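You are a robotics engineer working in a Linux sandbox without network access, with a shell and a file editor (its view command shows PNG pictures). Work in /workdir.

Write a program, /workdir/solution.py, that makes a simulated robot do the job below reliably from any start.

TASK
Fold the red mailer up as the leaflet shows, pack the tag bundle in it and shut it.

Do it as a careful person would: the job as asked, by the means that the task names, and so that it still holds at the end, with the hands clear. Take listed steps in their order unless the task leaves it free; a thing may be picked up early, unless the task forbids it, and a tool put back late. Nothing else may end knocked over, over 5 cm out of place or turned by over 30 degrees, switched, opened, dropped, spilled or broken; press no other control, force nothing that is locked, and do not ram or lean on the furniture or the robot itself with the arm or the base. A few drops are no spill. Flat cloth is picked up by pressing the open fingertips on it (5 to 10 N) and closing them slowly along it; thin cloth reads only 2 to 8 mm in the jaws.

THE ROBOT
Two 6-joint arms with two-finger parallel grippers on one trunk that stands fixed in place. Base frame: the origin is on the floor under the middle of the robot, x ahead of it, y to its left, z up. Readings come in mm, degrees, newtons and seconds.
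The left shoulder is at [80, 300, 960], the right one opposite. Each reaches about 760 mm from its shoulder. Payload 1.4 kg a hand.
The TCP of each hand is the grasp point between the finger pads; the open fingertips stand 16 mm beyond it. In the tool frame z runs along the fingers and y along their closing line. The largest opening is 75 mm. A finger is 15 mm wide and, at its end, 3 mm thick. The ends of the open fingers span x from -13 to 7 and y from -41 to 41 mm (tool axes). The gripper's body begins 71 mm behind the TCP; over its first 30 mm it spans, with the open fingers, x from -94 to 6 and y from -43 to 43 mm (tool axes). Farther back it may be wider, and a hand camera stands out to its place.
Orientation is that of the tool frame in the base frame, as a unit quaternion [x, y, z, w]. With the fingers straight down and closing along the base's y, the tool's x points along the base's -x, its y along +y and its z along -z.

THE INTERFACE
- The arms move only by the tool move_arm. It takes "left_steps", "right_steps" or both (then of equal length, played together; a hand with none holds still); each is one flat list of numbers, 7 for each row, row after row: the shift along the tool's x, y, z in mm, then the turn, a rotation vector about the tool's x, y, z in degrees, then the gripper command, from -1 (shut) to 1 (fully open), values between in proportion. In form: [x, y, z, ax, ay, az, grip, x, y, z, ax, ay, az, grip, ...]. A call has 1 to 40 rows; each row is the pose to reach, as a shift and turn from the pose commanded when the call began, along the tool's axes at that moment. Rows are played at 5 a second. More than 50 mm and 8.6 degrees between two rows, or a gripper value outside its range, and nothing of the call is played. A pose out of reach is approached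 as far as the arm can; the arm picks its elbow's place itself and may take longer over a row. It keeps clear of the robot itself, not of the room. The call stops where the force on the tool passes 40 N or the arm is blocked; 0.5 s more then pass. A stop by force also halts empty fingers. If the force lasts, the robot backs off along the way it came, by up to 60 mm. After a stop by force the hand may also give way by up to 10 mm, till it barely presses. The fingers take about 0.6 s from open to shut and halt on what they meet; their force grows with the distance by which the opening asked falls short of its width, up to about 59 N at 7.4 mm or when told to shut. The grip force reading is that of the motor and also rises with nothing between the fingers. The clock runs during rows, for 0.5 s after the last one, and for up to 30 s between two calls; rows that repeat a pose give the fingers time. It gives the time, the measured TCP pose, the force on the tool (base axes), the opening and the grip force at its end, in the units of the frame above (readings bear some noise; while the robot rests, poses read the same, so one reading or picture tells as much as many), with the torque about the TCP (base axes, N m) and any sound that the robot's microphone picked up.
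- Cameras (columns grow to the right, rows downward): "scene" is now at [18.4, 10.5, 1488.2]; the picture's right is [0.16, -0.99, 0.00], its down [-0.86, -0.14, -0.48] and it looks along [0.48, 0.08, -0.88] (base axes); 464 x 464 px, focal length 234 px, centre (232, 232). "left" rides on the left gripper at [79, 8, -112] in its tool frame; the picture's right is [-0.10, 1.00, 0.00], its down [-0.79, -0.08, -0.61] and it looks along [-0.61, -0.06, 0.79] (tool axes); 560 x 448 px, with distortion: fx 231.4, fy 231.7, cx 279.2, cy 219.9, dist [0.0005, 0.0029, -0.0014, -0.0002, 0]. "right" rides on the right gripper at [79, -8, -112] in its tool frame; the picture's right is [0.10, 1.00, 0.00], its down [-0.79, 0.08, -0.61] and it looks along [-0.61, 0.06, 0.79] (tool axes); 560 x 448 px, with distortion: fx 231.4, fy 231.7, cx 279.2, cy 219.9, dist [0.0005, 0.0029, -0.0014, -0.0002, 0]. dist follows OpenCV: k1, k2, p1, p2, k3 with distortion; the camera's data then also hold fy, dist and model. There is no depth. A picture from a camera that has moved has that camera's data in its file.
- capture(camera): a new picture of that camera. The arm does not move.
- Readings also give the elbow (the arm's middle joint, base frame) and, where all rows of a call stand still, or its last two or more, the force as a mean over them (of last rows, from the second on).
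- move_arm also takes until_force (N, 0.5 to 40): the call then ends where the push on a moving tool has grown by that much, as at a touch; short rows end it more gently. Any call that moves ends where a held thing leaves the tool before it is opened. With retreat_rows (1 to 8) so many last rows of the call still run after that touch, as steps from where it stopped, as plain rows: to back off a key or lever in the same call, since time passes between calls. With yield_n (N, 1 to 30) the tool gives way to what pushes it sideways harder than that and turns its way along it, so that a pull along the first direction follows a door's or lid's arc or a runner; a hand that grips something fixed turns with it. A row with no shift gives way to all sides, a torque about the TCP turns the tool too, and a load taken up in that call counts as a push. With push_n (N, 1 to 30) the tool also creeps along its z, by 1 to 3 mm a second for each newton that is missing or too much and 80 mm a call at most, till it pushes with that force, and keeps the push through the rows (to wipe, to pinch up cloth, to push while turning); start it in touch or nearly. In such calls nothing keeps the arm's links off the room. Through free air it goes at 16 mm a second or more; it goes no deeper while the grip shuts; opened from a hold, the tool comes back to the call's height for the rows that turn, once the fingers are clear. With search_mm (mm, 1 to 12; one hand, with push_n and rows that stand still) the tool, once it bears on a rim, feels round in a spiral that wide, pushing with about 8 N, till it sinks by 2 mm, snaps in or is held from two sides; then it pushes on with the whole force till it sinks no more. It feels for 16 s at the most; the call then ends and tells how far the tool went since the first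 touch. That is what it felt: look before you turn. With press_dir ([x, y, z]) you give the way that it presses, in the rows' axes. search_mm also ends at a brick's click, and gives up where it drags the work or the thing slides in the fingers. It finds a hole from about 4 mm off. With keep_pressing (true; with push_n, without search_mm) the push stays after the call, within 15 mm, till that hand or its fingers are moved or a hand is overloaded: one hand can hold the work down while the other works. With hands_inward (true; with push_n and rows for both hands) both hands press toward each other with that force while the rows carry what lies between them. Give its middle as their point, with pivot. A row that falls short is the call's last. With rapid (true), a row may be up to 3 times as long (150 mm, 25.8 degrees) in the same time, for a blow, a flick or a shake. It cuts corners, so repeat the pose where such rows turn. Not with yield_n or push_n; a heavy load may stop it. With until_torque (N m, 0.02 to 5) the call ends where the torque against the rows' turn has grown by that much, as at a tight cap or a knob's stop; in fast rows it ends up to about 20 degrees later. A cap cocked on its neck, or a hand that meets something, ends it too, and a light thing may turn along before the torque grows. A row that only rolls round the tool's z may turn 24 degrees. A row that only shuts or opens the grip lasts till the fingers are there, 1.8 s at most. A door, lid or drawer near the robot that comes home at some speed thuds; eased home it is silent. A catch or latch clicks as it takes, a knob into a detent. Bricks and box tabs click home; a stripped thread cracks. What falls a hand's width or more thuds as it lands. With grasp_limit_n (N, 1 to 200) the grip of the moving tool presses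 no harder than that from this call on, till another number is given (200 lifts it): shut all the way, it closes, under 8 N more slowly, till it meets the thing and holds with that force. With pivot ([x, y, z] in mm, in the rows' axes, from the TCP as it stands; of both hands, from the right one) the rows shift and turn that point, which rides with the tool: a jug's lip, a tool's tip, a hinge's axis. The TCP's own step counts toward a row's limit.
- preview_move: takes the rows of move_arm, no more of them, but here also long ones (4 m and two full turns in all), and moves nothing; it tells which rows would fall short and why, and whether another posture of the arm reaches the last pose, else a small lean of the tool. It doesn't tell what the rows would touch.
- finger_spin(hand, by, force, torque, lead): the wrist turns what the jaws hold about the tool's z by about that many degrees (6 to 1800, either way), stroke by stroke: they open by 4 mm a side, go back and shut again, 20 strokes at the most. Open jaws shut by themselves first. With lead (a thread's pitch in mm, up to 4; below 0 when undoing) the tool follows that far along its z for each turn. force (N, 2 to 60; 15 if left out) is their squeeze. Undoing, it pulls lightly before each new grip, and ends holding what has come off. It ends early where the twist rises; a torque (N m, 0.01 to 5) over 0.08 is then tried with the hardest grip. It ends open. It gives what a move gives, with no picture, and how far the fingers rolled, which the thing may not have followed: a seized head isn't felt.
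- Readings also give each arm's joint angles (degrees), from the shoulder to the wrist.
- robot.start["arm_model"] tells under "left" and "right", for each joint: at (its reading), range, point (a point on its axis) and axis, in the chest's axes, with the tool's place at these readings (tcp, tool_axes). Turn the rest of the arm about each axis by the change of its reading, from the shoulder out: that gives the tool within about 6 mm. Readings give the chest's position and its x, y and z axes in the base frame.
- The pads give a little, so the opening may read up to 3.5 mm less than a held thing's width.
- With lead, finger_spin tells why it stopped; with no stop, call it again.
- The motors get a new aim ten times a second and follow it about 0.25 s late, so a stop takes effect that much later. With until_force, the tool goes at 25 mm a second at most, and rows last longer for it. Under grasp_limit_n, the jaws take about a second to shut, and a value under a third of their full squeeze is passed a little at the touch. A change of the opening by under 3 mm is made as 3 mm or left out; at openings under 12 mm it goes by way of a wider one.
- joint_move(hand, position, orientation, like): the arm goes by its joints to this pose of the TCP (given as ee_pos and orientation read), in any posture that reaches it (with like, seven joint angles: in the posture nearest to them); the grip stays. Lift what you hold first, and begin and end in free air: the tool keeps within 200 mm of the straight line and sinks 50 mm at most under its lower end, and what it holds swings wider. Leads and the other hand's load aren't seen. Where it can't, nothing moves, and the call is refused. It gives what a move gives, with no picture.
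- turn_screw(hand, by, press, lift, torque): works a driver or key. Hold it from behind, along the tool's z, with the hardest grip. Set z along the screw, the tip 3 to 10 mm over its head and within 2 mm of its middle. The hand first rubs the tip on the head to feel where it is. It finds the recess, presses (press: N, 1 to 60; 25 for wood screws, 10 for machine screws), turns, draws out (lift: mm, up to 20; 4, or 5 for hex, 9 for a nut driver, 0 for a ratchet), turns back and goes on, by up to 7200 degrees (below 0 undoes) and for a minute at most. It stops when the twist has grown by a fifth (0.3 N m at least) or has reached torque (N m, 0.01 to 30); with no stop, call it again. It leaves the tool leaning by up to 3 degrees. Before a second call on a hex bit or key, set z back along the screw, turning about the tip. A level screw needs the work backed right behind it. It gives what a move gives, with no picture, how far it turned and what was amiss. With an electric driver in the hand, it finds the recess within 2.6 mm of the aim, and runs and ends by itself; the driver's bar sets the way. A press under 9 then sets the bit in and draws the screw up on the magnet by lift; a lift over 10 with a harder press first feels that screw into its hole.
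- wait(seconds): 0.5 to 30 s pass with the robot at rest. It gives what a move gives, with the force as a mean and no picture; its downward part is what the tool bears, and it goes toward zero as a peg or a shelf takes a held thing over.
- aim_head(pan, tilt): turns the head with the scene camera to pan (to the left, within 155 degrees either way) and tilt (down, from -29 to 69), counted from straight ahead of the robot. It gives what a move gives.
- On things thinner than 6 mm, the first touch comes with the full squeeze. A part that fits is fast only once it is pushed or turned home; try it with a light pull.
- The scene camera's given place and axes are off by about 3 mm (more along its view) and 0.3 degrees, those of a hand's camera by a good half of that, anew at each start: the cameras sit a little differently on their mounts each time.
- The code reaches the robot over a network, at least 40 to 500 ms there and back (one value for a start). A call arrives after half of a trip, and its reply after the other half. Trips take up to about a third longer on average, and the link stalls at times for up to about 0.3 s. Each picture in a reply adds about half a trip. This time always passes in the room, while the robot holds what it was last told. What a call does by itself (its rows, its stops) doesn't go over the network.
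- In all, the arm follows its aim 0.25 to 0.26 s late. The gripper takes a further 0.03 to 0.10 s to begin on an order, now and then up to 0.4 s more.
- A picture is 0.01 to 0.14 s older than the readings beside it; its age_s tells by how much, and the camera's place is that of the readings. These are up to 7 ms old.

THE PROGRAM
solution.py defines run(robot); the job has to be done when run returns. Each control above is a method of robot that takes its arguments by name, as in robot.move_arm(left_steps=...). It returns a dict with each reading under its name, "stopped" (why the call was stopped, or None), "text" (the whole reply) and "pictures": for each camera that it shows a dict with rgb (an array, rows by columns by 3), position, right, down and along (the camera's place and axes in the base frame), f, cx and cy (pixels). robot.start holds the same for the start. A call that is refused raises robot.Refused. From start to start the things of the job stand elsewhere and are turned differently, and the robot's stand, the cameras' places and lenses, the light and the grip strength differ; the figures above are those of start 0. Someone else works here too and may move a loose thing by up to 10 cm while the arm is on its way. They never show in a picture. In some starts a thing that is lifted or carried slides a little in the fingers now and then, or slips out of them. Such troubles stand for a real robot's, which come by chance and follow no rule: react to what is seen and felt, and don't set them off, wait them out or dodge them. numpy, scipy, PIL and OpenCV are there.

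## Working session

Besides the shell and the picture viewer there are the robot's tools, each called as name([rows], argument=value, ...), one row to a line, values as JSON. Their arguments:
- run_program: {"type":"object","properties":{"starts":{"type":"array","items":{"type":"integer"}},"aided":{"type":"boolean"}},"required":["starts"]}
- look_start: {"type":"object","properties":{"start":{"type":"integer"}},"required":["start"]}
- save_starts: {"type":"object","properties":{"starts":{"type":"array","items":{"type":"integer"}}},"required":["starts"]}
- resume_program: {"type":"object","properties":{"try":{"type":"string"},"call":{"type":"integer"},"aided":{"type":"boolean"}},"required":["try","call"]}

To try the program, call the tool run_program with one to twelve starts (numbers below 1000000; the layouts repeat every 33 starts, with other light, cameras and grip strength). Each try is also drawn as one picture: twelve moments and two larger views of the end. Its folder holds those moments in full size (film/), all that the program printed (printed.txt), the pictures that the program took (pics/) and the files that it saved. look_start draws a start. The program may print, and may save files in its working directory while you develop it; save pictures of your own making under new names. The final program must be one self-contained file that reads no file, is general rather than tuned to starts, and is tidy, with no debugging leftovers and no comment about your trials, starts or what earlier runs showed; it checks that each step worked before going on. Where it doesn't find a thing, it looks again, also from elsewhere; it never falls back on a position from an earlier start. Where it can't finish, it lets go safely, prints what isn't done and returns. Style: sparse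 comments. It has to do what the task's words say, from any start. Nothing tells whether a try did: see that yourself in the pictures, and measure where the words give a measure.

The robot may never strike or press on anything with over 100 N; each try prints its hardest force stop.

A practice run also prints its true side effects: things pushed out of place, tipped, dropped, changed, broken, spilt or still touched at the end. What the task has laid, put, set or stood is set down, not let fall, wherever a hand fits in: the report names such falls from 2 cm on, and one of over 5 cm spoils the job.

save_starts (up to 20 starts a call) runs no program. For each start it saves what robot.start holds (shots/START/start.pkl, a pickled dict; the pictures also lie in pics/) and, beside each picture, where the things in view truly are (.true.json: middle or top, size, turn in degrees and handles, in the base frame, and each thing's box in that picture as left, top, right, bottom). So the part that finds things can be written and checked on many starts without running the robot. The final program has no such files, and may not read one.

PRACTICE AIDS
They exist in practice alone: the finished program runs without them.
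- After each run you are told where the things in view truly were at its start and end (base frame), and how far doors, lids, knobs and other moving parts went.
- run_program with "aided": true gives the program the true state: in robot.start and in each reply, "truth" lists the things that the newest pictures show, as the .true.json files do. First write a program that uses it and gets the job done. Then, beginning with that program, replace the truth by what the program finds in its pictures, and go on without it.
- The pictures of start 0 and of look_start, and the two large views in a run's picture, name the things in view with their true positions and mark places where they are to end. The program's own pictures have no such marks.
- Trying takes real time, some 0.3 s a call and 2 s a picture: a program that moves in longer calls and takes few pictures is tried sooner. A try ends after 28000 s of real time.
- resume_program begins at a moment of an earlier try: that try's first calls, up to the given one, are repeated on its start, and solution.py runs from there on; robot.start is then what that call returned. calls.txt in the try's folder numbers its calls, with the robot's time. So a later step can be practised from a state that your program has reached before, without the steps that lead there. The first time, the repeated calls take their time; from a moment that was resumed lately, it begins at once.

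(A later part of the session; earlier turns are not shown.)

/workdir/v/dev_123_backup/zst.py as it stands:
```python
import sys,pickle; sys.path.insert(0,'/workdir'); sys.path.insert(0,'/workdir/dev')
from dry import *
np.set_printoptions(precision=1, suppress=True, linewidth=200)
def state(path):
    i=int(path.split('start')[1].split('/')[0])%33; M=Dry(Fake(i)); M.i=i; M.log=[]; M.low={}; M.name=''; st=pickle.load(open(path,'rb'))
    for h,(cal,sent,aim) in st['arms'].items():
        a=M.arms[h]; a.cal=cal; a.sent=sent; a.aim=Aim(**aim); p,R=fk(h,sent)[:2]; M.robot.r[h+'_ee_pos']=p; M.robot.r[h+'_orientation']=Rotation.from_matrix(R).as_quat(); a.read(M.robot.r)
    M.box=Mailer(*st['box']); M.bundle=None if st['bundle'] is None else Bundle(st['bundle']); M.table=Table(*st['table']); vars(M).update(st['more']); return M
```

```bash
cd /workdir && cat dev/h_move.py && cat dev/x10.py && cat dev/dbg.py && cat mk.sh
```

```text
# ---------------------------------------------------------------- moving the blank and the bundle about

SPOTS = [vec(u, v, CARD) for u, v in ((-104, 0), (104, 0), (0, 138), (0, 0), (0, -66), (-155, 0), (155, 0), (0, 203), (-55, 0), (55, 0))]
SIDE_SPOTS = [vec(u, v, CARD) for v in (0, 28) for u in (-104, 104, -155, 155)]
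BLANK = card_points(Mailer((0, 0, 0)))[::2] - TABLE * UP
CORNERS = np.vstack([(outline + np.roll(outline, k, axis=0)) / 2 for outline in OUTLINES.values() for k in (0, 1)])
BALANCE = vec(0, 45, 0)
CELLS, CELL, HOME = (28, 24, 48), vec(12, 20, 7.5), (5, 10, 0)  # a grid of the blank's places; HOME is the first place's cell
FACES = [vec(u, v, 0) for u, v in ((1, 0), (0, 1), (-1, 0), (0, -1))]
GRIP_STYLES = [(tilt, turn, flip) for tilt in (0, 10, 20, 30, 40) for turn in (0, 180) for flip in (1, -1)]


def blank_points(places, points=BLANK):
    """Points of the flat blank at each of some places."""
    (x, y, turn), (u, v, z) = np.transpose(places)[..., None], points.T
    return np.stack(np.broadcast_arrays(x + u * cos(turn) - v * sin(turn), y + u * sin(turn) + v * cos(turn), z + TABLE), axis=-1)


def places_between(*stops, step=12):
    path = [stops[0]]
    for a, b in zip(stops, stops[1:]):
        count = int((np.linalg.norm((b - a)[:2]) + 2.4 * abs(b[2] - a[2])) / step) + 1
        path += [a + (b - a) * (i + 1) / count for i in range(count)]
    return path


def outward(hand, p):
    """The bearing and distance of a point from a shoulder."""
    x, y = (p - shoulder(hand))[:2]
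    return np.degrees(np.arctan2(y, x)), np.hypot(x, y)


def leaning(hand, p, tilt):
    """The shut fingers on a point, the hand leaning toward its shoulder."""
    out = outward(hand, p)[0]
    R = frame(pointing(out - 15 * SIGN[hand], tilt), -pointing(out, 90))
    return Aim(p, R, tip=lowest_tip(R))


def bundle_grip(bundle, style, lift=0.0, width=OPEN):
    tilt, turn, flip = style
    R = bundle.R @ spin([0, 0, turn]) @ frame(vec(-sin(tilt), 0, -cos(tilt)), vec(flip, 0, 0))
    return Aim(bundle.origin + UP * (7 + lift) + R[:, 2] * (8, 8, 0), R, width, tip=lowest_tip(R) * (1, 0, 1))


class Mover(Eyes):
    @property
    def first_place(self):
        """Where the left hand reaches the tip of the flat lid."""
        return vec(max(380, self.table.front + 52), 110, 0)

    @property
    def edge_place(self):
        """Where the front wall sticks out over the table's edge."""
        return vec(self.table.front + 79, 100, -80) if self.table.front < 345 else vec(self.table.front + 73, 100, -90)

    @property
    def bench_place(self):
        return vec(max(410, self.table.front + 54), max(75, self.table.right + 220), -90)

    def blank_room(self, places, bundle):
        points = blank_points(places, CORNERS)
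        return np.min([self.table.leaflet_gap(points), points[..., 0].min(1) - 130,
                       self.table.margin(blank_points(places, BALANCE[None])[:, 0]) - 25,
                       np.full(len(places), 99) if bundle is None else bundle.gap(points)], axis=0)

    def route(self, bundle):
        """Places along which the flat blank gets to the first place with the least effort, and that effort."""
        cells, start = np.indices(CELLS).reshape(3, -1).T, self.box.place
        places = self.first_place + (cells - HOME) * CELL
        x, _, turn = places.T
        room = np.concatenate([self.blank_room(part, bundle) for part in np.array_split(places, 64)])
        toll = 1 + np.maximum(18 - room, 0) ** 2 / 16 + np.maximum(x - 500, 0) / 60
        # flaps that droop beyond the table's edge catch on it as they come back, so turning near it costs more too
        depth = np.clip([(OUTLINES[name][:, :2] @ [cos(turn), -sin(turn)]).max(0) + x - self.table.front for name in CREASES], -15, 15)

        def number(cell):
            return np.ravel_multi_index(np.transpose(cell), CELLS, ('clip', 'clip', 'wrap'))
        moves = np.mgrid[-1:2, -1:2, -1:2].reshape(3, -1).T
        ends = [number(cells + move) for move in moves]
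        costs = [np.linalg.norm(move * CELL * (1, 1, 2.4)) * toll[end] + abs(move[2]) * np.maximum(self.table.front + 110 - x, 0) / 2
                 + 8 * np.maximum(depth[:, end] - depth, 0).sum(0) for move, end in zip(moves, ends)]
        graph = csr_matrix((np.ravel(costs), (np.ravel(ends), np.tile(number(cells), len(moves)))))
        effort, onward = dijkstra(graph, indices=number(HOME), return_predecessors=True)
        way = [number(np.round((start - self.first_place) / CELL).astype(int) + HOME)]
        while onward[way[-1]] >= 0:
            way.append(onward[way[-1]])
        stops = np.array([start, *places[way[3:-2:3] + way[-1:]]])
        stops[:, 2] = np.unwrap(stops[:, 2], period=360)
        return list(stops), effort[way[0]]

    def shove_plan(self, path):
        """Fingertips of both hands on flat panels of the blank along a path of its places, or None."""
        checked = [self.box.at_place(path[i]) for i in np.linspace(0, len(path) - 1, 5).astype(int)]
        things, flat, raised = None if self.bundle is None else self.bundle.points(), SPOTS, self.box.angles['back'] > 20
        if raised:
            things, flat = np.vstack([things, *map(raised_points, checked[::2])]), SIDE_SPOTS
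        middle, best = self.box.at(*BALANCE), (2, None)
        for spots in ((a, b) for a in flat for b in flat if np.linalg.norm(a - b) > 145):
            points = np.array([[blank.at(*spot) for spot in spots] for blank in checked])
            far = [max(outward(hand, p[k])[1] for p in points) for k, hand in enumerate(HANDS)]
            if max(far) > 640 or (points[:, 0, 1] - points[:, 1, 1]).min() < 22 or self.table.margin(points).min() < 12:
                continue
            # should one finger slip, the other must not draw the blank off the table
            if self.table.margin(middle + points - points[0]).min() < min(self.table.margin(middle) - 8, 20):
                continue
            tilts = [np.clip((d - 440) / 3.6, 12, 44) for d in far]
            aims = [[leaning(hand, p[k], tilts[k]) for k, hand in enumerate(HANDS)] for p in points]
            if raised:
                aims.append([aim.but(push=8 * unit(way)) for aim, way in zip(aims[-1], points[-1] - points[0] + UP / 100)])
            best = max(best, (min(min(self.room('left', [a], b, things), self.room('right', [b], a, things)) for a, b in aims),
                              (spots, tilts)), key=lambda x: x[0])
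            if best[0] > 12:
                break
        if best[1]:
            return {hand: [leaning(hand, Mailer(place).at(*spot), tilt) for place in path]
                    for hand, spot, tilt in zip(HANDS, *best[1])}

    def drag(self, rows, force, speed=80):
        """Presses fingertips down, takes along what lies under them, and lifts them."""
        self.together({h: [r[0].shifted(UP * 3), r[0].but(push=-UP * 4), r[0].but(push=-UP * force)] for h, r in rows.items()}, 50)
        pulls = {}
        for hand, aims in rows.items():
            ways = np.gradient([a.p for a in aims], axis=0)
            ways /= np.linalg.norm(ways, axis=1, keepdims=True) + 0.5
            drawn = [a.but(push=force * (0.55 * way - UP)) for a, way in zip(aims, ways)]
            pulls[hand] = drawn + [drawn[-1], aims[-1].but(push=-force * UP)]
        self.together(pulls, speed)
        self.together({hand: [aims[-1], aims[-1].shifted(UP * 30)] for hand, aims in rows.items()}, 60)

    def shove(self, path, briskly=False):
        """Moves the blank along as much of a path as the hands can in one go; whether it has caught on something."""
        blank = self.box
        plans = (self.shove_plan(path[:count]) for count in dict.fromkeys(min(n, len(path)) for n in (16, 12, 9, 6, 3)))
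        rows = next(filter(None, plans), None)
        if rows is None:
            path = places_between(blank.place, blank.place + np.clip(path[-1] - blank.place, (-45, -90, 0), (45, 90, 0)))
            rows = self.pull_plan(path)
        for hand in HANDS:
            if hand not in rows or self.room(OTHER[hand], [rows.get(OTHER[hand], rows[hand])[0]], alone=False) < 10:
                self.park(hand)
        for hand, aims in rows.items():
            self.travel(hand, aims[0].shifted(UP * 30))
        if apart(self.see(), blank) > 8:
            return briskly
        self.drag({hand: aims[:-1:3] + aims[-1:] if briskly else aims for hand, aims in rows.items()}, 14, 240 if briskly else 80)
        self.box = planned = blank.at_place(path[max(map(len, rows.values())) - 1])
        return apart(self.see(place=(15, 15, 12)), planned) > 0.6 * apart(blank, planned) > 25

    def bring_blank(self):
        """Shoves and turns the flat blank to the first place."""
        caught = False
        for _ in range(20):
            miss = self.first_place - self.box.place
            if np.abs(miss[:2]).max() < 15 and abs(wrap(miss[2])) < 7:
                return self.park()
            *stops, end = self.route(self.bundle)[0]
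            past = np.clip((end - stops[-1]) / 2, (-4, -4, -8), (4, 4, 8))
            caught = self.shove(places_between(*stops, end + past), caught)
        raise Trouble("the flat mailer doesn't go to its place")

    def pull_plan(self, path):
        """One fingertip draws the blank toward where both hands reach it."""
        points = [Mailer(place).at(0, 25, CARD) for place in path]
        hand = min(HANDS, key=lambda h: outward(h, points[0])[1])
        tilt = np.clip((outward(hand, points[0])[1] - 440) / 3.6, 12, 44)
        return {hand: [leaning(hand, p, tilt) for p in points]}

    def bundle_room(self, bundle):
        """How far a bundle stays from where the mailer is going to be worked on."""
        blanks = blank_points(places_between(self.first_place, self.edge_place, step=50) + [self.bench_place])
        x, y, _ = side = np.mgrid[-135:136:15, -255:1:15, 0:1].reshape(3, -1)
        side = side.T + vec(*self.bench_place[:2], TABLE)
        return min(bundle.gap(np.vstack([*blanks, side[np.abs(x) < 80]])),
                   bundle.gap(side[(x < 60 - 0.33 * y) & (x > 0.12 * y - 82)]) + 21)

    def clear_bundle(self):
        """Puts the bundle aside if it lies in the way of the folding."""
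        for _ in range(4):
            bundle = self.bundle or self.find_bundle()
            table, card, most = self.table, card_points(self.box), self.route(None)[1] + 250
            if (bundle.gap(card) > 3 and self.bundle_room(bundle) > 8 and self.route(bundle)[1] < most
                    and outward('right', bundle.origin)[1] < 625):
                return self.park()

            def merit(place):
                gaps = (self.bundle_room(place), place.gap(card), table.leaflet_gap(place.points()) - 15, table.margin(place.origin) - 15,
                        place.origin[1] - table.right - 30 * abs(sin(place.place[2])))
                return min(*gaps, 30) + min(gaps) / 10 - max(outward('right', place.origin)[1] - 520, 0) / 6 - apart(place, bundle) / 100
            places = [Bundle((x, y, turn)) for x in np.arange(table.front + 60, table.front + 400, 25)
                      for y in table.right + vec(42, 65, 90) for turn in (0, 25, 55, 90)]
            places = sorted(places, key=merit, reverse=True)[:14]
            places = [place for place in places[:8] if self.route(place)[1] < most] + places
            there = np.linalg.norm(places[0].origin - bundle.origin) < 15
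            if there and merit(places[0]) < merit(bundle) + 4:
                return self.park()
            if not any(self.carry_bundle(place) for place in places):
                if there:
                    return self.park()
                self.drag_bundle(places[0].origin)
            self.park()
            self.see()
            self.find_bundle()

    def in_box(self, bundle):
        u, v, _ = self.box.local(bundle.origin)
        return self.box.angles['outer', 1] > 80 and abs(u) < SIDE and abs(v) < WALL

    def way_over_table(self, goal):
        """Places and heights that take the bundle, low over the table, to its goal or to the side of the box."""
        start, stops = self.bundle.place, [goal.place]
        if self.in_box(self.bundle):
            return [(self.bundle, 6)]
        if self.in_box(goal):
            u, v, _ = self.box.local(self.bundle.origin)
            stops = [vec(*self.box.at(u, v)[:2], bundle.place[2])
                     for u, v, bundle in ((max(u, 195), v, self.bundle), (195, -8, goal), (168, -8, goal))]
        places = [Bundle(place) for place in places_between(start, *stops, step=35)]
        walls = card_points(self.box)
        walls = walls[np.abs(walls[:, 2] - TABLE - 25) < 18]
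        low = 12 if not len(walls) or min(place.gap(walls) for place in places[1:]) > 6 else 56
        return [(place, low) for place in places]

    def way_down(self, start, goal):
        """Places and heights that take the bundle on to its goal, only just over the box's wall."""
        if not self.in_box(goal):
            return [(goal, 6), (goal, 0)]
        stops = [] if self.in_box(start) else [(155, -10, 58), (90, -8, 58), (25, -5, 57), (0, -2, 54)]
        return [(Bundle(goal.place + (*self.box.way(u, v)[:2], 0)), up) for u, v, up in stops + [(0, 0, 7), (0, 0, CARD)]]

    def carry_plan(self, goal):
        """A style of grip and the goal, turned either way round, that the right arm reaches all the way; or None."""
        # over the box, the hand may nudge the open lid back
        card, nudged = (raised_points(box) for box in (self.box, self.box.but({'lid': min(self.box.angles['lid'], -11)})))

        def clearance(aim, place, up):
            if self.in_box(place):
                return hand_gap(aim, nudged).min() + (3 if up > 30 else 13)
            return hand_gap(aim, card).min(initial=99) - 4

        def room(plan):
            style, end = plan
            ends = [bundle_grip(self.bundle, style, 60), bundle_grip(end, style, 56)]
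            if self.room('right', ends) < 4:
                return self.gaps.min()
            stops = [(self.bundle, 0)] + self.way_over_table(end) + self.way_down(self.bundle, end)
            way = [bundle_grip(place, style, up, 58) for place, up in stops]
            return min(self.room('right', ends + way), *(clearance(aim, *stop) for aim, stop in zip(way, stops)))
        goals = [Bundle(goal.like(self.bundle).place + (0, 0, turn)) for turn in (0, 180, -180)]
        goals = [end for end in goals if abs(end.place[2] - self.bundle.place[2]) < 140]
        plan = choose(((style, end) for style in GRIP_STYLES for end in goals), room, 8, -np.inf)
        return plan if room(plan) >= 4 else None

    def carry_bundle(self, goal):
        """Takes the bundle to a place on the table or in the box; False if the arm can't."""
        hand = 'right'
        for _ in range(4):
            plan = self.carry_plan(goal)
            if plan is None:
                return False
            style, goal = plan
            self.travel(hand, bundle_grip(self.bundle, style, 60))
            expected, self.bundle = self.bundle, search_bundle(self.look(hand), self.bundle) or self.find_bundle()
            self.bundled()  #D
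            self.bundle = self.bundle.like(expected)
            if apart(self.bundle, expected) < 9 and not self.parked(hand):
                break
        else:
            raise Trouble("the tag bundle doesn't lie still")
        start, box, way = self.bundle, self.box, self.way_over_table(goal)
        grasp = bundle_grip(start, style, CARD, 66) if self.in_box(start) else bundle_grip(start, style)
        self.go(hand, grasp.shifted(UP * 45), grasp, speed=80)
        self.go(hand, *[grasp.but(width=SHUT)] * 6, grasp_limit_n=20)
        self.check_hold()
        self.bundle = None
        self.go(hand, *[bundle_grip(place, style, up, SHUT) for place, up in way])
        if self.in_box(goal):
            goal = Bundle(goal.place + self.see().place - box.place)
        *way, over, put = (bundle_grip(place, style, up, SHUT) for place, up in way[-1:] + self.way_down(start, goal))
        self.check_hold()
        self.go(hand, *way)
        self.check_hold()
        self.go(hand, over, put.but(push=-UP * 3), speed=50)
        self.go(hand, *[put.but(width=61)] * 3, put.shifted(UP * 20, width=61), put.shifted(UP * 55, width=61), speed=80)
        self.bundle = goal
        return True

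    def check_hold(self):
        if not 48 < self.arms['right'].width < 60:
            raise Trouble("the tag bundle isn't in the fingers")

    def drag_plan(self, spots, pull):
        """Rows for a fingertip that starts at one of these spots of the bundle and goes along a pull, or None."""
        hand, card = 'right', card_points(self.box)

        def fingertip(start, share, roll, azimuth):
            out, far = outward(hand, start + pull * share)
            tilt = np.clip((max(far, outward(hand, start)[1] - 60) - 430) / 4, 20, 66)
            R = frame(pointing(out + azimuth, tilt), -pointing(out + azimuth, 90)) @ spin([0, 0, roll])
            return Aim(start + pull * share, R, tip=lowest_tip(R))

        def room(aims):
            return self.room(hand, aims[::3], card=card)
        starts = sorted((self.bundle.origin + self.bundle.R @ spot for spot in spots), key=lambda p: outward(hand, p)[1])
        rows = choose(([fingertip(start, share, roll, azimuth) for share in np.linspace(0, 1, 13)] for start in starts[:2]
                       for azimuth in (0, 20, -15) for roll in (30, -30, 55, -55, 90, -90, 0)), room, 4, -np.inf)
        return rows if rows and room(rows) > 0 else None

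    def drag_bundle(self, goal):
        """Draws the bundle toward a place with a fingertip: hooked over its far edge, on its top, or against its side."""
        hand, failed = 'right', 0
        for _ in range(6):
            bundle = self.bundle
            pull = (goal - bundle.origin) * 140 / max(np.linalg.norm(goal - bundle.origin), 140)
            behind = [face for face in FACES if bundle.R @ face @ pull <= -0.6 * np.linalg.norm(pull)]
            far = [face for face in behind if bundle.R @ face @ pointing(outward(hand, bundle.origin)[0], 90) > 0.3]
            kinds = ([face * (62, 37, 0) + (u * face[1], 0, 19) for face in far for u in (-30, 0, 30)],
                     [vec(u, 0, 22) for u in (-25, 25)], [face * (64, 39, 0) + UP * 14 for face in behind])
            plans = [rows for spots in kinds if (rows := self.drag_plan(spots, pull))]
            if not plans:
                raise Trouble("the right arm doesn't reach the tag bundle")
            rows = plans[failed % len(plans)]
            self.travel(hand, rows[0].shifted(UP * 35))
            self.bundle = search_bundle(self.look(hand), bundle) or search_bundle(self.look('scene')) or bundle
            self.bundled()  #D
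            if np.linalg.norm(self.bundle.origin - bundle.origin) < 10:
                self.drag({hand: rows}, 7)
                self.bundle = Bundle(bundle.place + pull)
                self.park(hand)
                if (self.find_bundle().origin - bundle.origin) @ pull >= 0.2 * pull @ pull:
                    return
                failed += 1
        raise Trouble("the tag bundle doesn't move")
USE_TRUTH=False; ONCE=False; PEEK=False; STOP=7
def peek(self,*a):
    if self.step==2:
        self.robot.capture(camera='scene'); self.robot.capture(camera='left'); show(self,'left','   peek'); print('       ',self.robot.place,fmt(self.robot.seen,self.loose))
Dev.peek=peek

import builtins, pickle, time, traceback, base64
np.set_printoptions(precision=1, suppress=True, linewidth=200)
_out = open('out.txt', 'w')
def print(*a):
    builtins.print(*a, file=_out, flush=True)
TN = {'front wall':'front','back wall':'back','lid':'lid','tuck flap':'tuck'}
for _s,_n in ((-1,'left'),(1,'right')):
    for _a,_b in (('outer wall','outer'),('wall top','top'),('inner wall','inner'),('front ear','front ear'),('back ear','back ear'),('lid wing','wing')): TN[f'{_n} {_a}']=(_b,_s)
PIV={'front':(0,-46),'back':(0,46),'lid':(0,93.1),'tuck':(0,182.7)}
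for _s in(-1,1): PIV.update({('outer',_s):(_s*80.8,0),('top',_s):(_s*127.8,0),('inner',_s):(_s*132.55,0),('front ear',_s):(_s*78.4,-70),('back ear',_s):(_s*78.4,70),('wing',_s):(_s*72.4,137.1)})
def short(n): return n if isinstance(n,str) else 'LR'[n[1]>0]+''.join(w[0] for w in n[0].split())
def fmt(ang,only=None): return ' '.join(f'{short(k)}={ang[k]:.0f}' for k in CREASES if k in ang and abs(ang[k])>0.9 and (only is None or k in only))
class Spy:
    def __init__(self, robot):
        self.robot=robot; self.start=robot.start; self.Refused=robot.Refused; self.n=0; self.ang={}; self.m=None; self.t=0; self.bundle=None; self.tilt=0; self.z=741; self.seen={}; self.piv={}; self.place=None; self.shots=0
        self.note(robot.start)
    def note(self,r):
        self.t=r.get('time',self.t); tr=r.get('truth') or []; self.truth=tr
        for t in tr:
            nm=t['name'].replace('red mailer ','')
            if nm in TN: self.seen[TN[nm]]=t['now']; self.piv[TN[nm]]=t['pivot']
            if nm=='tag bundle': self.bundle=t
            if t['name']=='red mailer': self.place=np.array([*t['centre'][:2],t['yaw']]); self.tilt=t['tilt']; self.z=t['centre'][2]
        for t in tr:
            for sd,nm in ((-1,'left'),(1,'right')):
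                if t['name']==f'red mailer {nm} inner wall' and ('top',sd) not in self.seen and abs(self.seen.get(('outer',sd),self.ang.get(('outer',sd),0)))<5:
                    self.seen['top',sd]=float(np.degrees(np.arcsin(np.clip((t['centre'][2]-741)/27.5,-1,1)))-t['now']*0.83)
        self.ang.update(self.seen); self.m=None
    def true(self,base=None):
        if self.place is None and not self.piv: return None
        ang={**(base.angles if base else self.ang),**self.seen}; x0=self.place if self.place is not None else base.place; w=1 if self.place is not None else 0.01
        def f(x):
            m=Mailer(x,ang); return np.concatenate([w*(x-x0)]+[(m.at(*PIV[k],0.8,on=k)-p)[:2] for k,p in self.piv.items() if PANELS[k][0]=='bottom' or PANELS[k][0] in self.piv])
        return Mailer(least_squares(f,x0,loss='soft_l1').x,ang)
    def __getattr__(self,name):
        def call(**kw):
            r=getattr(self.robot,name)(**kw); self.n+=1
            if name!='capture': self.seen={}; self.piv={}; self.place=None
            if name=='capture': self.note(r); self.last=r['pictures'][kw['camera']]
            else: self.t=r.get('time',self.t)
            extra=[l for l in r['text'].split('\n') if not l.startswith(('left_','right_','time','chest','head','left joints','right joints','taken','every row','stops so far'))]
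            if extra and name!='capture': print('   !',self.n,extra)
            if name=='capture' and 'heard' in r['text']: print('   ! capture',self.n,[l for l in extra if 'heard' in l]); self.M.heard+=r['text']
            return r
        return call
def pushing(self, tip=POINT):
    p, R, axes, points = fk(self.hand, self.q)
    weight = 1 / vec(1.3, 1.5, 1.5, 0.1, 0.1, 0.1)
    A = levers(axes, points, p + R @ tip) * weight[:, None]
    return np.linalg.lstsq(A, np.radians(self.sent - self.q) * STIFF * weight, rcond=None)[0]
Arm.pushing=pushing
def show(M,h,tag='',tip=None):
    arm=M.arms[h]; m=M.box; a=arm.actual(arm.aim.tip if tip is None else tip)
    print(f"{M.robot.n} {tag} {h[0]} at{m.local(a.p)} err{(a.p-arm.aim.p)@m.R} push{arm.pushing(a.tip)@m.R} F{-arm.force@m.R} w{arm.width}")
def packv(v):
    return dict(jpg=cv2.imencode('.png',v.rgb.astype(np.uint8))[1],hidden=np.packbits(v.hidden),position=v.position,axes=v.axes,focal=v.focal,centre=v.centre,dist=v.dist,camera=v.camera,mount=v.mount)
def dplace(a,b): d=a-b; d[2]=wrap(d[2]); return d
USE_TRUTH=False; PEEK=True; SAVE=True; STOP=99; ONCE=False
class Dev(Job):
    first=0; step=0; offset=np.zeros(3)
    def who(self): return next(f.name for f in traceback.extract_stack()[::-1] if f.name not in('who','saw','see','confirm','peek','bundled','troubled'))
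    def saw(self,views,guesses,doubt,fit):
        S=self.robot; t=S.true(fit.mailer); t=self.t=t and t.at_place(t.place+self.offset); m=fit.mailer
        if SAVE: pickle.dump(dict(views=[packv(v) for v in views],place=self.box.place,angles=self.box.angles,guesses=guesses,doubt=doubt,loose=set(self.loose),true=t and t.place,seen=dict(S.seen),fit=(m.place,m.angles),who=self.who(),step=self.step),open(f'see{S.n:03d}.pk','wb'))
        ang=' '.join(f"{short(k)}={m.angles[k]:.0f}"+(f"/{S.seen[k]:.0f}" if k in S.seen and abs(S.seen[k]-m.angles[k])>4 else '' if k in S.seen else '?') for k in CREASES if k in self.loose or (k in S.seen and abs(S.seen[k]-m.angles[k])>6))
        print(f" {S.n} {self.who()} {''.join(v.camera[0] for v in views)} {m.place.round()} e{dplace(m.place,t.place) if t else ''} {fit.share:.2f}/{fit.matched} {ang}"+(f' tilt{S.tilt}' if S.tilt>1 else ''))
    def override(self):
        if USE_TRUTH and self.t and self.ready:
            if apart(self.t,self.box)>6: self.box=self.box.at_place(self.t.place); print('   PLACE FIXED')
            fix={k:a for k,a in self.robot.seen.items() if k in self.loose and abs(a-self.box.angles[k])>8}
            if fix: self.box=self.box.but(fix); print('   FIXED',fmt(fix))
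    def peek(self,*a):
        if not PEEK: return
        S=self.robot; S.capture(camera='scene')
        for h in HANDS:
            if not self.parked(h) and np.linalg.norm(self.arms[h].aim.push)<15: S.capture(camera=h); show(self,h,'   '+self.who())
        print('       ',S.place,fmt(S.seen,self.loose))
    def stocked(self,view):
        S=self.robot; T=self.table; t=S.true(self.box)
        print(f' {S.n} stock',self.box.place,t and dplace(self.box.place,t.place),'table',T.front,T.right,T.left,T.leaflet)
        if t: self.offset=dplace(self.box.place,t.place)
        self.bundled()
    def bundled(self):
        b,t=self.bundle,self.robot.bundle
        print(f'   {self.robot.n} bundle',b and b.place,t and b and dplace(b.place,np.array([*t['centre'][:2],t['yaw']])+self.offset),t and (t['centre'],t['tilt']))
    def find_bundle(self):
        b=super().find_bundle(); self.bundled(); return b
    def sighted(self,view,fit):
        self.marks=getattr(self,'marks','')+f' {view.camera[0]}{fit.share:.2f}/{fit.matched}/{np.linalg.norm(fit.views[0].position-view.position):.0f}'
    def adjusted(self,solved):
        print('   sights',self.marks,'cost',round(solved.cost,1),'n',len(solved.fun),'shift',solved.x[40:]); self.marks=''
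    def troubled(self):
        print('   ',self.robot.n,' < '.join(f'{f.name}:{f.lineno}' for f in traceback.extract_tb(__import__('sys').exc_info()[2])[::-1]),getattr(self,'gaps',''))
        if ONCE: raise RuntimeError('stop')
    def crashed(self): raise
    def skipped(self,k,name):
        if k<self.first or k>STOP: return True
        self.step=k; print(f'== {k} {name} call {self.robot.n} t={self.robot.t:.0f} cpu={time.process_time():.0f}'); self.keep(k)
    def keep(self,k):
        T=self.table
        pickle.dump(dict(arms={h:(a.cal,a.sent,vars(a.aim)) for h,a in self.arms.items()},box=self.box and (self.box.place,self.box.angles),bundle=self.bundle and self.bundle.place,table=T and (T.front,T.right,T.left,T.leaflet),
            more=dict(first=k,offset=self.offset,loose=self.loose,scene_error=self.scene_error,ready=self.ready,packed=self.packed),n=self.robot.n),open(f'state{k}.pk','wb'))
    def restore(self):
        st=pickle.loads(base64.b64decode(STATE))
        for h,(cal,sent,aim) in st['arms'].items():
            a=self.arms[h]; a.cal=cal; a.sent=sent; a.aim=Aim(**aim)
        self.box=Mailer(*st['box']); self.bundle=None if st['bundle'] is None else Bundle(st['bundle']); self.table=Table(*st['table']); vars(self).update(st['more']); self.robot.n=st['n']
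def main(M,S): print('left:',M.work())
def run(robot):
    S=Spy(robot); M=S.M=Dev(S)
    try:
        if 'STATE' in globals(): M.restore()
        main(M,S)
    except Exception:
        print('' if ONCE and 'RuntimeError: stop' in traceback.format_exc() else traceback.format_exc()[-900:])
    print(f'== end call {S.n} t={S.t:.0f} cpu={time.process_time():.0f}')
#!/bin/bash
# mk.sh X.py [state.pk]
cd /workdir; cat dev/[a-m]_*.py > lib.py; cat lib.py dev/dbg.py > solution.py
if [ -n "$2" ]; then echo "STATE='$(base64 -w0 $2)'" >> solution.py; fi
cat "$1" >> solution.py; python3 -m py_compile solution.py
```

```bash
cd /workdir && sed -n 1,140p dev/b_model.py && cat dev/zpl.py dev/zst.py
```

```text
# ---------------------------------------------------------------- the mailer
# Its frame: origin on the table under the middle of the bottom, u along the box, v toward the lid, z up.

CARD = 1.6
SIDE, TOP, INNER, END = 80.8, 127.8, 132.55, 178.0
WALL, RIM, LID, TUCK, TIP = 46.0, 92.7, 93.1, 182.7, 223.9
EAR, WING = 78.4, 72.4


def both_sides(half):
    return half + [(-u, v) for u, v in half[::-1] if u]


def build_panels():
    """name: (parent, point on the crease, its direction, outline when flat)."""
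    notch = [(0, -82), (5.5, -83.4), (9.3, -87), (10.8, -RIM)]
    ear = [(EAR, 47.8), (116, 47.8), (120.1, 52), (120.1, 75.3), (95.2, 90.2), (EAR, 91.2)]
    wing = [(WING, 95), (81.4, 96.7), (92.4, 104.8), (102.8, 118.1), (111.2, 132.9), (111.2, 164.2), (WING, 177.8)]
    tuck = [(68.3, TUCK), (68.3, 203.4), (66, 213), (57.6, 221.2), (48.5, TIP)]
    panels = {
        'bottom': (None, None, None, both_sides([(SIDE, -WALL), (SIDE, WALL)])),
        'front': ('bottom', (0, -WALL), (-1, 0), both_sides(notch + [(EAR, -RIM), (EAR, -WALL)])),
        'back': ('bottom', (0, WALL), (1, 0), both_sides([(EAR, WALL), (EAR, LID)])),
        'lid': ('back', (0, LID), (1, 0), both_sides([(WING, LID), (WING, TUCK)])),
        'tuck': ('lid', (0, TUCK), (1, 0), both_sides(tuck)),
    }
    for s in (-1, 1):
        for name, parent, u, outline in (
                ('outer', 'bottom', SIDE, [(SIDE, -46.4), (TOP, -46.4), (TOP, 46.4), (SIDE, 46.4)]),
                ('top', ('outer', s), TOP, [(TOP, -43.8), (INNER, -43.5), (INNER, 43.5), (TOP, 43.8)]),
                ('inner', ('top', s), INNER, [(INNER, -43.5), (END, -40.7), (END, 40.7), (INNER, 43.5)]),
                ('front ear', 'front', EAR, [(u, -v) for u, v in ear[::-1]]),
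                ('back ear', 'back', EAR, ear),
                ('wing', 'lid', WING, wing)):
            panels[name, s] = (parent, (s * u, 0), (0, -s), [(s * u, v) for u, v in outline[::s]])
    return panels


PANELS = build_panels()
CREASES = [name for name in PANELS if name != 'bottom']


class Mailer:
    """Where the mailer stands and how far each crease is folded."""

    def __init__(self, place, angles=None):
        self.place = np.array(place, float)  # x, y, turn of u
        self.angles = {**dict.fromkeys(CREASES, 0.0), **(angles or {})}
        self.R = spin([0, 0, self.place[2]])
        self.origin = vec(self.place[0], self.place[1], TABLE)
        self.poses = {'bottom': (self.R, self.origin)}

    def but(self, angles):
        return Mailer(self.place, {**self.angles, **angles})

    def at_place(self, place):
        return Mailer(place, self.angles)

    def pose(self, name):
        if name not in self.poses:
            parent, at, axis, _ = PANELS[name]
            R, t = self.pose(parent)
            Q, at = spin(vec(*axis, 0) * self.angles[name]), vec(*at, CARD / 2)
            self.poses[name] = R @ Q, t + R @ (at - Q @ at)
        return self.poses[name]

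    def at(self, u, v, z=0.0, on='bottom'):
        R, t = self.pose(on)
        return t + R @ vec(u, v, z)

    def way(self, u, v, z=0.0, on='bottom'):
        return self.pose(on)[0] @ vec(u, v, z)

    def local(self, p, on='bottom'):
        R, t = self.pose(on)
        return (p - t) @ R

    def corners(self, name):
        R, t = self.pose(name)
        return OUTLINES[name] @ R.T + t


OUTLINES = {name: np.array([(u, v, CARD / 2) for u, v in panel[3]]) for name, panel in PANELS.items()}


def panel_grid(outline, step=11):
    low, high = outline.min(0), outline.max(0)
    inner = [(u, v, CARD / 2) for u in np.arange(low[0] + 2, high[0], step) for v in np.arange(low[1] + 2, high[1], step)
             if cv2.pointPolygonTest(outline[:, :2].astype(np.float32), (u, v), False) > 0]
    rim = [a + (b - a) * t for a, b in zip(outline, np.roll(outline, -1, axis=0))
           for t in np.linspace(0, 1, int(np.linalg.norm(b - a) / step) + 1, endpoint=False)]
    return np.array(inner + rim)


GRIDS = {name: panel_grid(outline) for name, outline in OUTLINES.items()}


def card_points(box, skip=(), only=PANELS):
    return np.vstack([GRIDS[name] @ box.pose(name)[0].T + box.pose(name)[1] for name in only if name not in skip])


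def raised_points(box):
    points = card_points(box, ['bottom'])
    return points[points[:, 2] > TABLE + 4]


class Bundle:
    SIZE = vec(105, 55, 22)

    def __init__(self, place):
        self.place = np.array(place, float)  # x, y, turn of its long side
        self.R, self.origin = spin([0, 0, self.place[2]]), vec(*self.place[:2], TABLE)

    def like(self, other):
        """The same, with its turn counted so that it is nearest to another's."""
        return Bundle((*self.place[:2], other.place[2] + (self.place[2] - other.place[2] + 90) % 180 - 90))

    def points(self):
        grid = np.mgrid[-0.5:0.5:9j, -0.5:0.5:5j, 0:1:3j].reshape(3, -1).T
        return grid * self.SIZE @ self.R.T + self.origin

    def gap(self, points):
        """How far the nearest of some points is from it, seen from above."""
        u, v, _ = np.abs((points - self.origin) @ self.R).T
        u, v = u - self.SIZE[0] / 2, v - self.SIZE[1] / 2
        return (np.hypot(np.maximum(u, 0), np.maximum(v, 0)) + np.minimum(np.maximum(u, v), 0)).min(0)


class Table:
    def __init__(self, front, right, left, leaflet):
        self.front, self.right, self.left, self.leaflet = front, right, left, leaflet

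    def margin(self, p):
        x, y, _ = p.T
        return np.min([x - self.front, y - self.right, self.left - y], axis=0)

    def leaflet_gap(self, points):
        x, y, height = (points - TABLE * UP).T
import sys; sys.path.insert(0,'/workdir/dev')
from zst import *
lib.print=lambda *a:None
for path in sys.argv[1:]:
  for lid in (-7,2):
    M=state(path); M.box=M.box.but({'lid':lid}); lib.search_bundle=lambda *a,**k:M.bundle
    try: M.pack(); r='ok '+' '.join(M.log)
    except Exception as e: r=f'FAIL {e} '+'<'.join(f.name for f in traceback.extract_tb(e.__traceback__)[::-1][:4])+str(M.gaps)
    builtins.print(path,M.box.place,lid,r,'; '.join(f'{" ".join(k[1:])} {v:.0f}' for k,v in M.low.items()),flush=True)
import sys,pickle; sys.path.insert(0,'/workdir'); sys.path.insert(0,'/workdir/dev')
from dry import *
lib.show=lambda *a,**k:None
np.set_printoptions(precision=1, suppress=True, linewidth=200)
def state(path):
    i=int(path.split('start')[1].split('/')[0])%33; M=Dry(Fake(i)); M.i=i; M.log=[]; M.low={}; M.name=''; st=pickle.load(open(path,'rb'))
    for h,(cal,sent,aim) in st['arms'].items():
        a=M.arms[h]; a.cal=cal; a.sent=sent; a.aim=Aim(**aim); p,R=fk(h,sent)[:2]; M.robot.r[h+'_ee_pos']=p; M.robot.r[h+'_orientation']=Rotation.from_matrix(R).as_quat(); a.read(M.robot.r)
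    M.box=Mailer(*st['box']); M.bundle=None if st['bundle'] is None else Bundle(st['bundle']); M.table=Table(*st['table']); vars(M).update(st['more']); return M
```

```bash
cd /workdir && cat dev/f_hands.py && sed -n 140,160p dev/k_job.py && cat dev/m_run.py
```

```text
# ---------------------------------------------------------------- hands at the table

PARK = vec(-45, 0, 100, 70, 90, 0)


def pointing(azimuth, tilt):
    return vec(cos(azimuth) * sin(tilt), sin(azimuth) * sin(tilt), -cos(tilt))


def lowest_tip(R):
    """The point of the shut fingers that meets the table first."""
    return vec(1 - np.clip(30 * R[2, 0], -6, 6), -np.clip(15 * R[2, 1], -2.7, 2.7), 16)


def facing(hand, p, z, x, most=106):
    """An orientation with z as given and x as near to the wanted way as the wrist can roll."""
    R = frame(z, x)
    for _ in range(4):
        roll = ik(hand, p - R @ POINT, R)[0][5]
        R = R @ spin([0, 0, SIGN[hand] * (roll - np.clip(roll, -most, most))])
    return R


class Hands(Motion):
    def __init__(self, robot):
        super().__init__(robot)
        self.box = self.bundle = self.table = self.gaps = None

    def shape(self, hand, aim):
        q, margin = self.arms[hand].joints(aim)
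        return aim, hand_points(aim), arm_balls(hand, q), (q, margin)

    def room(self, hand, aims, other=None, card=None, floor=None, alone=True):
        """The least room, in mm, that a hand has at these aims; a joint's margin counts 1 mm a degree."""
        beside, its_points, its_balls, _ = self.shape(OTHER[hand], other or self.arms[OTHER[hand]].aim)
        gaps = []
        for aim, points, balls, (q, margin) in (self.shape(hand, aim) for aim in aims):
            commanded = hand_points(Aim(*fk(hand, q)[:2], aim.width, tip=0 * UP))
            gaps.append([margin, arms_gap(balls, its_balls), hand_gap(aim, its_points).min(), hand_gap(beside, points).min(),
                         min(body_gap(points), body_gap(commanded)) + 6, body_gap(balls[:6], BALLS[:6, 4]),
                         points[-len(PALM_SKIN):, 2].min() - TABLE if floor is None else points[:, 2].min() - TABLE - floor,
                         99 if card is None else min(hand_gap(aim, card).min(), (cdist(card, balls[:6]) - BALLS[:6, 4]).min()),
                         self.table.leaflet_gap(points)])
        self.gaps = np.min(gaps, axis=0)
        return self.gaps.min() if alone else self.gaps[1:4].min()

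    def things(self):
        points = card_points(self.box)
        return points if self.bundle is None else np.vstack([points, self.bundle.points()])

    def travel(self, hand, goal):
        """Takes a free hand to a goal on a way that keeps clear of everything."""
        arm, things = self.arms[hand], self.things()
        start = arm.aim.but(push=0 * UP)
        middle = (arm.joints(start)[0] + arm.joints(goal)[0]) / 2
        park = arm.aim_at(PARK, goal.width)
        ways = [[]] + [[arm.aim_at(middle - (0, up, 0, 0, 0, 0), goal.width)] for up in (8, 16, 26)]
        for up in (50, 110):
            a, b = start.shifted(UP * up), goal.shifted(UP * up)
            ways += [[a], [b], [a, b]]
        a, b = (x.shifted(-50 * x.R[:, 2] + 20 * UP) for x in (start, goal))
        ways += [[a], [b], [a, b], [park], [a, park, b]]
        for x, y, z in ((0, 70, 30), (0, 140, 50), (-50, 100, 40), (60, 100, 40)):
            a, b = (end.shifted(vec(x, y * SIGN[hand], z)) for end in (start, goal))
            ways += [[a], [b], [a, b]]
        ways += [[arm.aim_at(middle + x, goal.width)] for x in np.random.default_rng(0).normal(0, 22, (40, 6))]
        needed = min(self.room(hand, [start, goal], card=things, floor=0) - 3, 15)
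        best = -np.inf, None
        for way in ways:
            stops = [start] + way + [goal]
            rows = sum((self.swing(hand, b, a) for a, b in zip(stops, stops[1:])), [])
            best = max(best, (self.room(hand, rows, card=things, floor=0), rows), key=lambda x: x[0])
            if best[0] >= needed:
                break
        if best[0] < min(needed, 2):
            raise Trouble(f'no free way for the {hand} hand')
        self.play({hand: best[1]})

    def parked(self, hand):
        return np.abs(self.arms[hand].sent - PARK).max() < 10

    def park(self, *hands):
        for hand in hands or HANDS:
            if not self.parked(hand):
                self.travel(hand, self.arms[hand].aim_at(PARK, SHUT))

    def let_go(self, hand, back=60):
        aim = self.arms[hand].aim.but(push=0 * UP)
        self.go(hand, aim, aim.shifted(UP * 4), aim.shifted(-aim.R[:, 2] * back), speed=90)

    def free_hands(self):
        """Lets go of whatever the hands hold or press on, and takes them out of the way."""
        order = sorted(HANDS, key=lambda hand: np.linalg.norm(self.arms[hand].aim.push))
        for hand in order:
            arm = self.arms[hand]
            with suppress(Trouble):
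                if arm.astray:
                    self.settle(hand)
                if not self.parked(hand):
                    loose = arm.actual().but(width=min(arm.width + 16, OPEN))
                    ways = [loose.shifted(way * far) for far in (70, 40) for way in (-loose.R[:, 2], UP, unit(UP - loose.R[:, 2]))]
                    self.go(hand, loose, loose, choose(ways, lambda aim: self.room(hand, [aim]), 5, -np.inf), speed=60, grasp_limit_n=200)
        for hand in order * 2:
            with suppress(Trouble):
                self.park(hand)


def choose(options, room, enough=10, least=0):
    """The first option with enough room, else the one with the most."""
    best = -np.inf, None
    for option in options:
        best = max(best, (room(option), option), key=lambda x: x[0])
        if best[0] >= enough:
            break
    if best[0] < least:
        raise Trouble('no room for the hands')
    return best[1]
        raise Trouble("the front and back walls don't come upright")

    def release(self, hand):
        self.let_go(hand)
        self.park(hand, OTHER[hand])

    def pry(self, hand, edge, angles, force):
        """Lifts a flat flap by the friction of a pad on its cut edge; gives the way off it."""
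        def pushed(angle, along, down=0, out=0):
            aim, inward = edge(angle)
            return aim.shifted(-inward * out, push=inward * along - UP * down)
        self.travel(hand, pushed(0, 0, out=4).shifted(UP * 30))
        self.go(hand, pushed(0, 0, out=4).shifted(UP * 3), speed=80)
        touch = (0, 1, 4), (0, 5, 4), (0, 5, 4), (3, 5, 2), (6, 4), (6, 4), (force(0) + 1, 2.5), (force(0), 1)
        self.play({hand: [pushed(0, *x) for x in touch] + [pushed(a, force(a)) for a in angles]})
        return pushed(angles[-1], 0), pushed(angles[-1] * 0.8, 0, out=22)

    # ------------------------------------------------------------ back wall

    def lid_edge(self, chord):
        box = self.box


# ---------------------------------------------------------------- the job

class Job(Folder):
    def __init__(self, robot):
        super().__init__(robot)
        self.ready = self.packed = False

    def prepare(self):
        self.survey()
        self.calibrate(3)
        self.clear_bundle()
        self.bring_blank()
        self.calibrate(5)
        self.clear_bundle()
        self.ready = True

    def pack(self):
        self.centre_box()
        if self.box.angles['lid'] > -9:
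            self.push_lid_back(-48, {'lid': -18}, {'lid': -8})
        for _ in range(4):
            self.find_bundle()
            inside, beside = (Bundle((*self.box.at(u, v)[:2], self.box.place[2])) for u, v in ((0, 2), (172, -15)))
            if self.carry_bundle(inside):
                break
            if self.bundle.gap(beside.origin[None]) < -20 and abs(sin(self.bundle.place[2] - beside.place[2])) < 0.2:
                raise Trouble("the right arm doesn't reach into the box")
            if not self.carry_bundle(beside):
                self.drag_bundle(beside.origin)
            self.park()
        self.park()
        self.see()
        u, v, _ = self.box.local(self.find_bundle().origin)
        self.packed = abs(u) < 13 and abs(v) < 18

    def settled(self, name):
        return name not in self.loose and self.box.angles[name] > 75

    def steps(self):
        """Each step's name and action, what the creases may look like if it breaks off, and whether it is done."""
        def folded(*names, least=62):
            return lambda: all(self.box.angles[name] > least for name in names)

        def states(names, *options):
            return [dict(zip(names, angles)) for angles in options]
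        yield 'finding the things', self.prepare, [], lambda: self.ready
        yield 'back wall', self.back_wall, states(('back', 'lid'), (), (70, -10), (25, 25), (0, 0)), folded('back', least=55)
        yield 'front wall', self.front_wall, states(('front',), (), (72,), (35,), (0,)), folded('front', least=55)
        for s in (-1, 1):
            ears = [(wall + ' ear', s) for wall in WALLS]
            yield f'{WORKER[s]} ears', partial(self.ears, s), states(ears, (), (88, 88), (88, 0), (0, 0)), folded(*ears)
        for s in (1, -1):
            outcomes = states([*WALLS, *side_angles(s, 0, 0, 0)], (55, 50, 0, 0, 0), *((68, 66, *angles) for angles in UNLOCKED))
            yield f'{WORKER[s]} side wall', partial(self.side, s), outcomes, partial(self.settled, ('inner', s))
        yield 'packing the tag bundle', self.pack, [], lambda: self.packed
        for s in (1, -1):
            yield f'{WORKER[s]} wing', partial(self.wing, s), states([('wing', s)], (), (62,), (0,)), partial(self.settled, ('wing', s))
        yield 'shutting the lid', self.lid, states(('lid', 'tuck'), (), (91, 88), (50, 55), (-8, 50)), partial(self.settled, 'lid')

    def attempt(self, action, outcomes, done):
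        for _ in range(4):
            try:
                action()
                if outcomes and 'tuck' not in self.loose:
                    self.see()
            except Trouble as trouble:
                print('Trouble:', trouble)
                self.troubled()  #D
                self.free_hands()
                with suppress(Trouble):
                    if outcomes:
                        self.see(*({name: outcome[name] for name in self.loose & set(outcome)} for outcome in outcomes))
            if done():
                return True
        return False

    def work(self):
        """Does the steps in their order; gives the names of those that are left."""
        steps = list(self.steps())
        for k, (name, *step) in enumerate(steps):
            if self.skipped(k, name): continue  #D
            try:
                if self.attempt(*step):
                    continue
            except Exception as error:
                print('Error:', repr(error))
                self.crashed()  #D
            with suppress(Exception):
                self.free_hands()
            return [name for name, *_ in steps[k:]]
        return []


def run(robot):
    left = Job(robot).work()
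    print('Not done: ' + ', '.join(left) if left else 'The mailer is packed and shut.')
```

```bash
cd /workdir; sed -n 205,228p dev/k_job.py; sed -n 573,590p dev/k_job.py; grep -h "push_lid_back" -B2 runs/13[0-9]*/out.txt 2>/dev/null | cut -c1-170 | head -30
```

```text
    def upright(self, place):
        """The angle at which the left arm can hold the lid with the blank at a place."""
        return choose(range(82, 120, 4), lambda back: self.arms['left'].joints(self.lid_grip(back, 0, place=place).shifted(UP * 4))[1], 8)

    def back_wall(self):
        grip, flat = self.lid_grip, self.box.at(0, TIP, 0, 'tuck')[2] < TABLE + 60
        if flat:
            self.box = Mailer(self.box.place)
            self.bring_blank()
        self.loose |= {'back', 'lid'}
        self.hold('right', [self.lid_edge(0)[0], self.lid_edge(40)[0], *(grip(*x, share=1) for x in ((42, 45), (90, 0), (140, -45)))],
                  [self.box.but({'back': 140, 'lid': -45})], [(0, -18), (15, -18)])
        self.see()
        self.lift_lid() if flat else self.take_lid()
        self.go('left', *[grip(*x, share=1) for x in ((42, 45), (55, 32), (72, 16), (90, 0)) if x[0] > self.box.angles['back']], speed=60)
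        self.go('left', *[grip(*x, share=1) for x in ((110, -20), (125, -35), (140, -45))], speed=70)
        self.peek()  #D
        self.go('left', grip(120, -30, share=0.5), grip(100, -15), grip(82, 0), speed=70)
        self.see({'back': 82, 'lid': 0})
        self.go('left', grip(82, 0).shifted(UP * 4))
        self.let_go('right')
        self.park('right')
        self.drag_by_lid()

    def lid_lift(self, angle):
        """The shut fingers below the lid, so far round its crease."""
        radius = np.interp(angle, (0, 84), (80, 98))
        return Aim(self.box.at(-42, WALL - radius * sin(angle), 47 + radius * cos(angle)), self.tuck_squeeze(0, 90, 43).R)

    def push_lid_back(self, end, *guesses):
        sweep = [self.lid_lift(a) for a in np.linspace(min(self.box.angles['lid'] + 35, 84), end, 14)]
        self.steady(1, sweep[::2], (82, -42), SHUT)
        self.travel('left', sweep[0].shifted(self.box.way(0, -35, 10)))
        self.go('left', *sweep, speed=50)
        self.pause(3)
        self.let_go('left')
        self.see(*guesses)
        self.let_go('right')
        self.park()

    def bend_tuck(self):
        """Takes the tuck flap and the upright lid between the fingers, and bends the flap in."""
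 342 steady sr [405.  78. -90.] e[-0.2 -1.2  0.1] 0.94/418 lid=-8
 345 steady sr [404.  79. -90.] e[-0.2 -0.5  0.4] 0.92/392 lid=-6
 352 push_lid_back slr [406.  78. -90.] e[ 0.5 -1.5  0.1] 0.89/503 lid=-16
```

```bash
cd /workdir && grep -n "def see" -A48 dev/g_eyes.py; grep -n "def go" -B32 -A22 dev/d_arm.py | sed -n 1,90p
```

```text
47:    def see(self, *guesses, place=(8, 8, 5)):
48-        """Looks where the mailer stands and how it is folded, starting from each guess at its creases."""
49-        views = [self.look(camera) for camera in ('scene', *HANDS) if camera == 'scene' or not self.parked(camera)]
50-        doubt = doubts(place, self.loose)
51-        fit = max((Fit(views, self.box.but(guess), doubt) for guess in guesses or [{}]), key=Fit.merit)
52-        if fit.share < 0.55:
53-            found = search_mailer(views[0], fit.mailer, self.table.leaflet[0])
54-            fit = max([fit] + [Fit(views, self.box.but(guess).at_place(found.place), doubt) for guess in guesses or [{}]], key=Fit.merit)
55-        self.saw(views, guesses, doubt, fit)  #D
56-        if fit.share < 0.3 or fit.matched < 25:
57-            raise Trouble("the mailer doesn't show as expected")
58-        self.box = fit.guess.but({name: fit.mailer.angles[name] for name in self.loose}).at_place(fit.mailer.place)
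59-        self.override()  #D
60-        return self.box
61-
62-    def confirm(self, *guesses):
63-        planned = self.box
64-        if apart(self.see(*guesses), planned) > 14:
65-            raise Trouble('the mailer has been moved')
66-        return self.box
67-
68-    def find_bundle(self):
69-        """Finds the bundle from the head, turning it and clearing the view where need be."""
70-        for attempt in range(3):
71-            bundle = search_bundle(self.look('scene'))
72-            if bundle is None and attempt:
73-                bundle = self.scan_for_bundle()
74-            if bundle is not None:
75-                self.bundle = bundle
76-                return bundle
77-            self.park('right', *['left'] * attempt)
78-        raise Trouble("the tag bundle doesn't show")
79-
80-    def scan_for_bundle(self):
81-        for y in (-150, -50, -250):
82-            try:
83-                self.travel('right', Aim((380, y, TABLE + 200), frame(pointing(10, 25), (1, 0, 0)) @ spin([0, 0, 180]), OPEN))
84-            except Trouble:
85-                continue
86-            bundle = search_bundle(self.look('right'))
87-            if bundle is not None:
88-                return bundle
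89-
90-    def survey(self):
91-        """Finds the flat blank, the table and the bundle."""
92-        self.play({hand: self.swing(hand, arm.aim_at(PARK, SHUT)) for hand, arm in self.arms.items()})
93-        for pan, tilt in HEAD_AIMS:
94-            self.take(self.robot.aim_head(pan=pan, tilt=tilt), {})
95-            view = self.look('scene')
107-                    aim = aims[min(i, len(aims) - 1)]
108-                    q = arm.joints(aim)[0]
109-                    p, R = fk(hand, q)[:2]
110-                    numbers += map(float, [*(R0.T @ (p - p0)), *rotvec(R0.T @ R), np.clip(aim.width / 37.5 - 1, -1, 1)])
111-                steps[hand + '_steps'], ends[hand] = numbers, (q, aim)
112-            try:
113-                self.take(self.robot.move_arm(**steps, **options), ends)
114-            except self.robot.Refused as refusal:
115-                raise Trouble(str(refusal))
116-
117-    def take(self, reply, ends):
118-        self.heard += reply['text']
119-        short = reply['stopped'] or ('out of reach' in reply['text'] and 'out of reach')
120-        for hand, arm in self.arms.items():
121-            arm.read(reply)
122-            if hand in ends:
123-                arm.sent, arm.aim = ends[hand]
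124-            if short:
125-                arm.sent, arm.astray = arm.q.copy(), True
126-                arm.aim = arm.actual().but(push=arm.aim.push)
127-        if short:
128-            raise Trouble(f'the arm stopped: {short}')
129-
130-    def settle(self, hand):
131-        """Makes the command agree with the arm again after a move that fell short."""
132-        arm = self.arms[hand]
133-        p, R = fk(hand, arm.q)[:2]
134-        with suppress(self.robot.Refused):
135-            self.take(self.robot.joint_move(hand=hand, position=p.tolist(), orientation=Rotation.from_matrix(R).as_quat().tolist()),
136-                      {hand: (arm.q.copy(), arm.actual())})
137-        arm.astray = False
138-
139:    def go(self, hand, *aims, speed=120, **options):
140-        self.together({hand: aims}, speed, **options)
141-
142-    def together(self, ways, speed, **options):
143-        """Moves the hands, in step, along straight lines through their aims."""
144-        rows = {hand: [self.arms[hand].aim] for hand in ways}
145-        for goals in zip(*ways.values()):
146-            legs = [(hand, rows[hand][-1].about(b.tip), b) for hand, b in zip(ways, goals)]
147-            count = max(self.row_count(*leg, speed) for leg in legs)
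148-            for hand, a, b in legs:
149-                rows[hand] += [a.toward(b, (i + 1) / count) for i in range(count)]
150-        self.play({hand: aims[1:] for hand, aims in rows.items()}, **options)
151-
152-    def pause(self, seconds):
153-        self.take(self.robot.wait(seconds=seconds), {})
```

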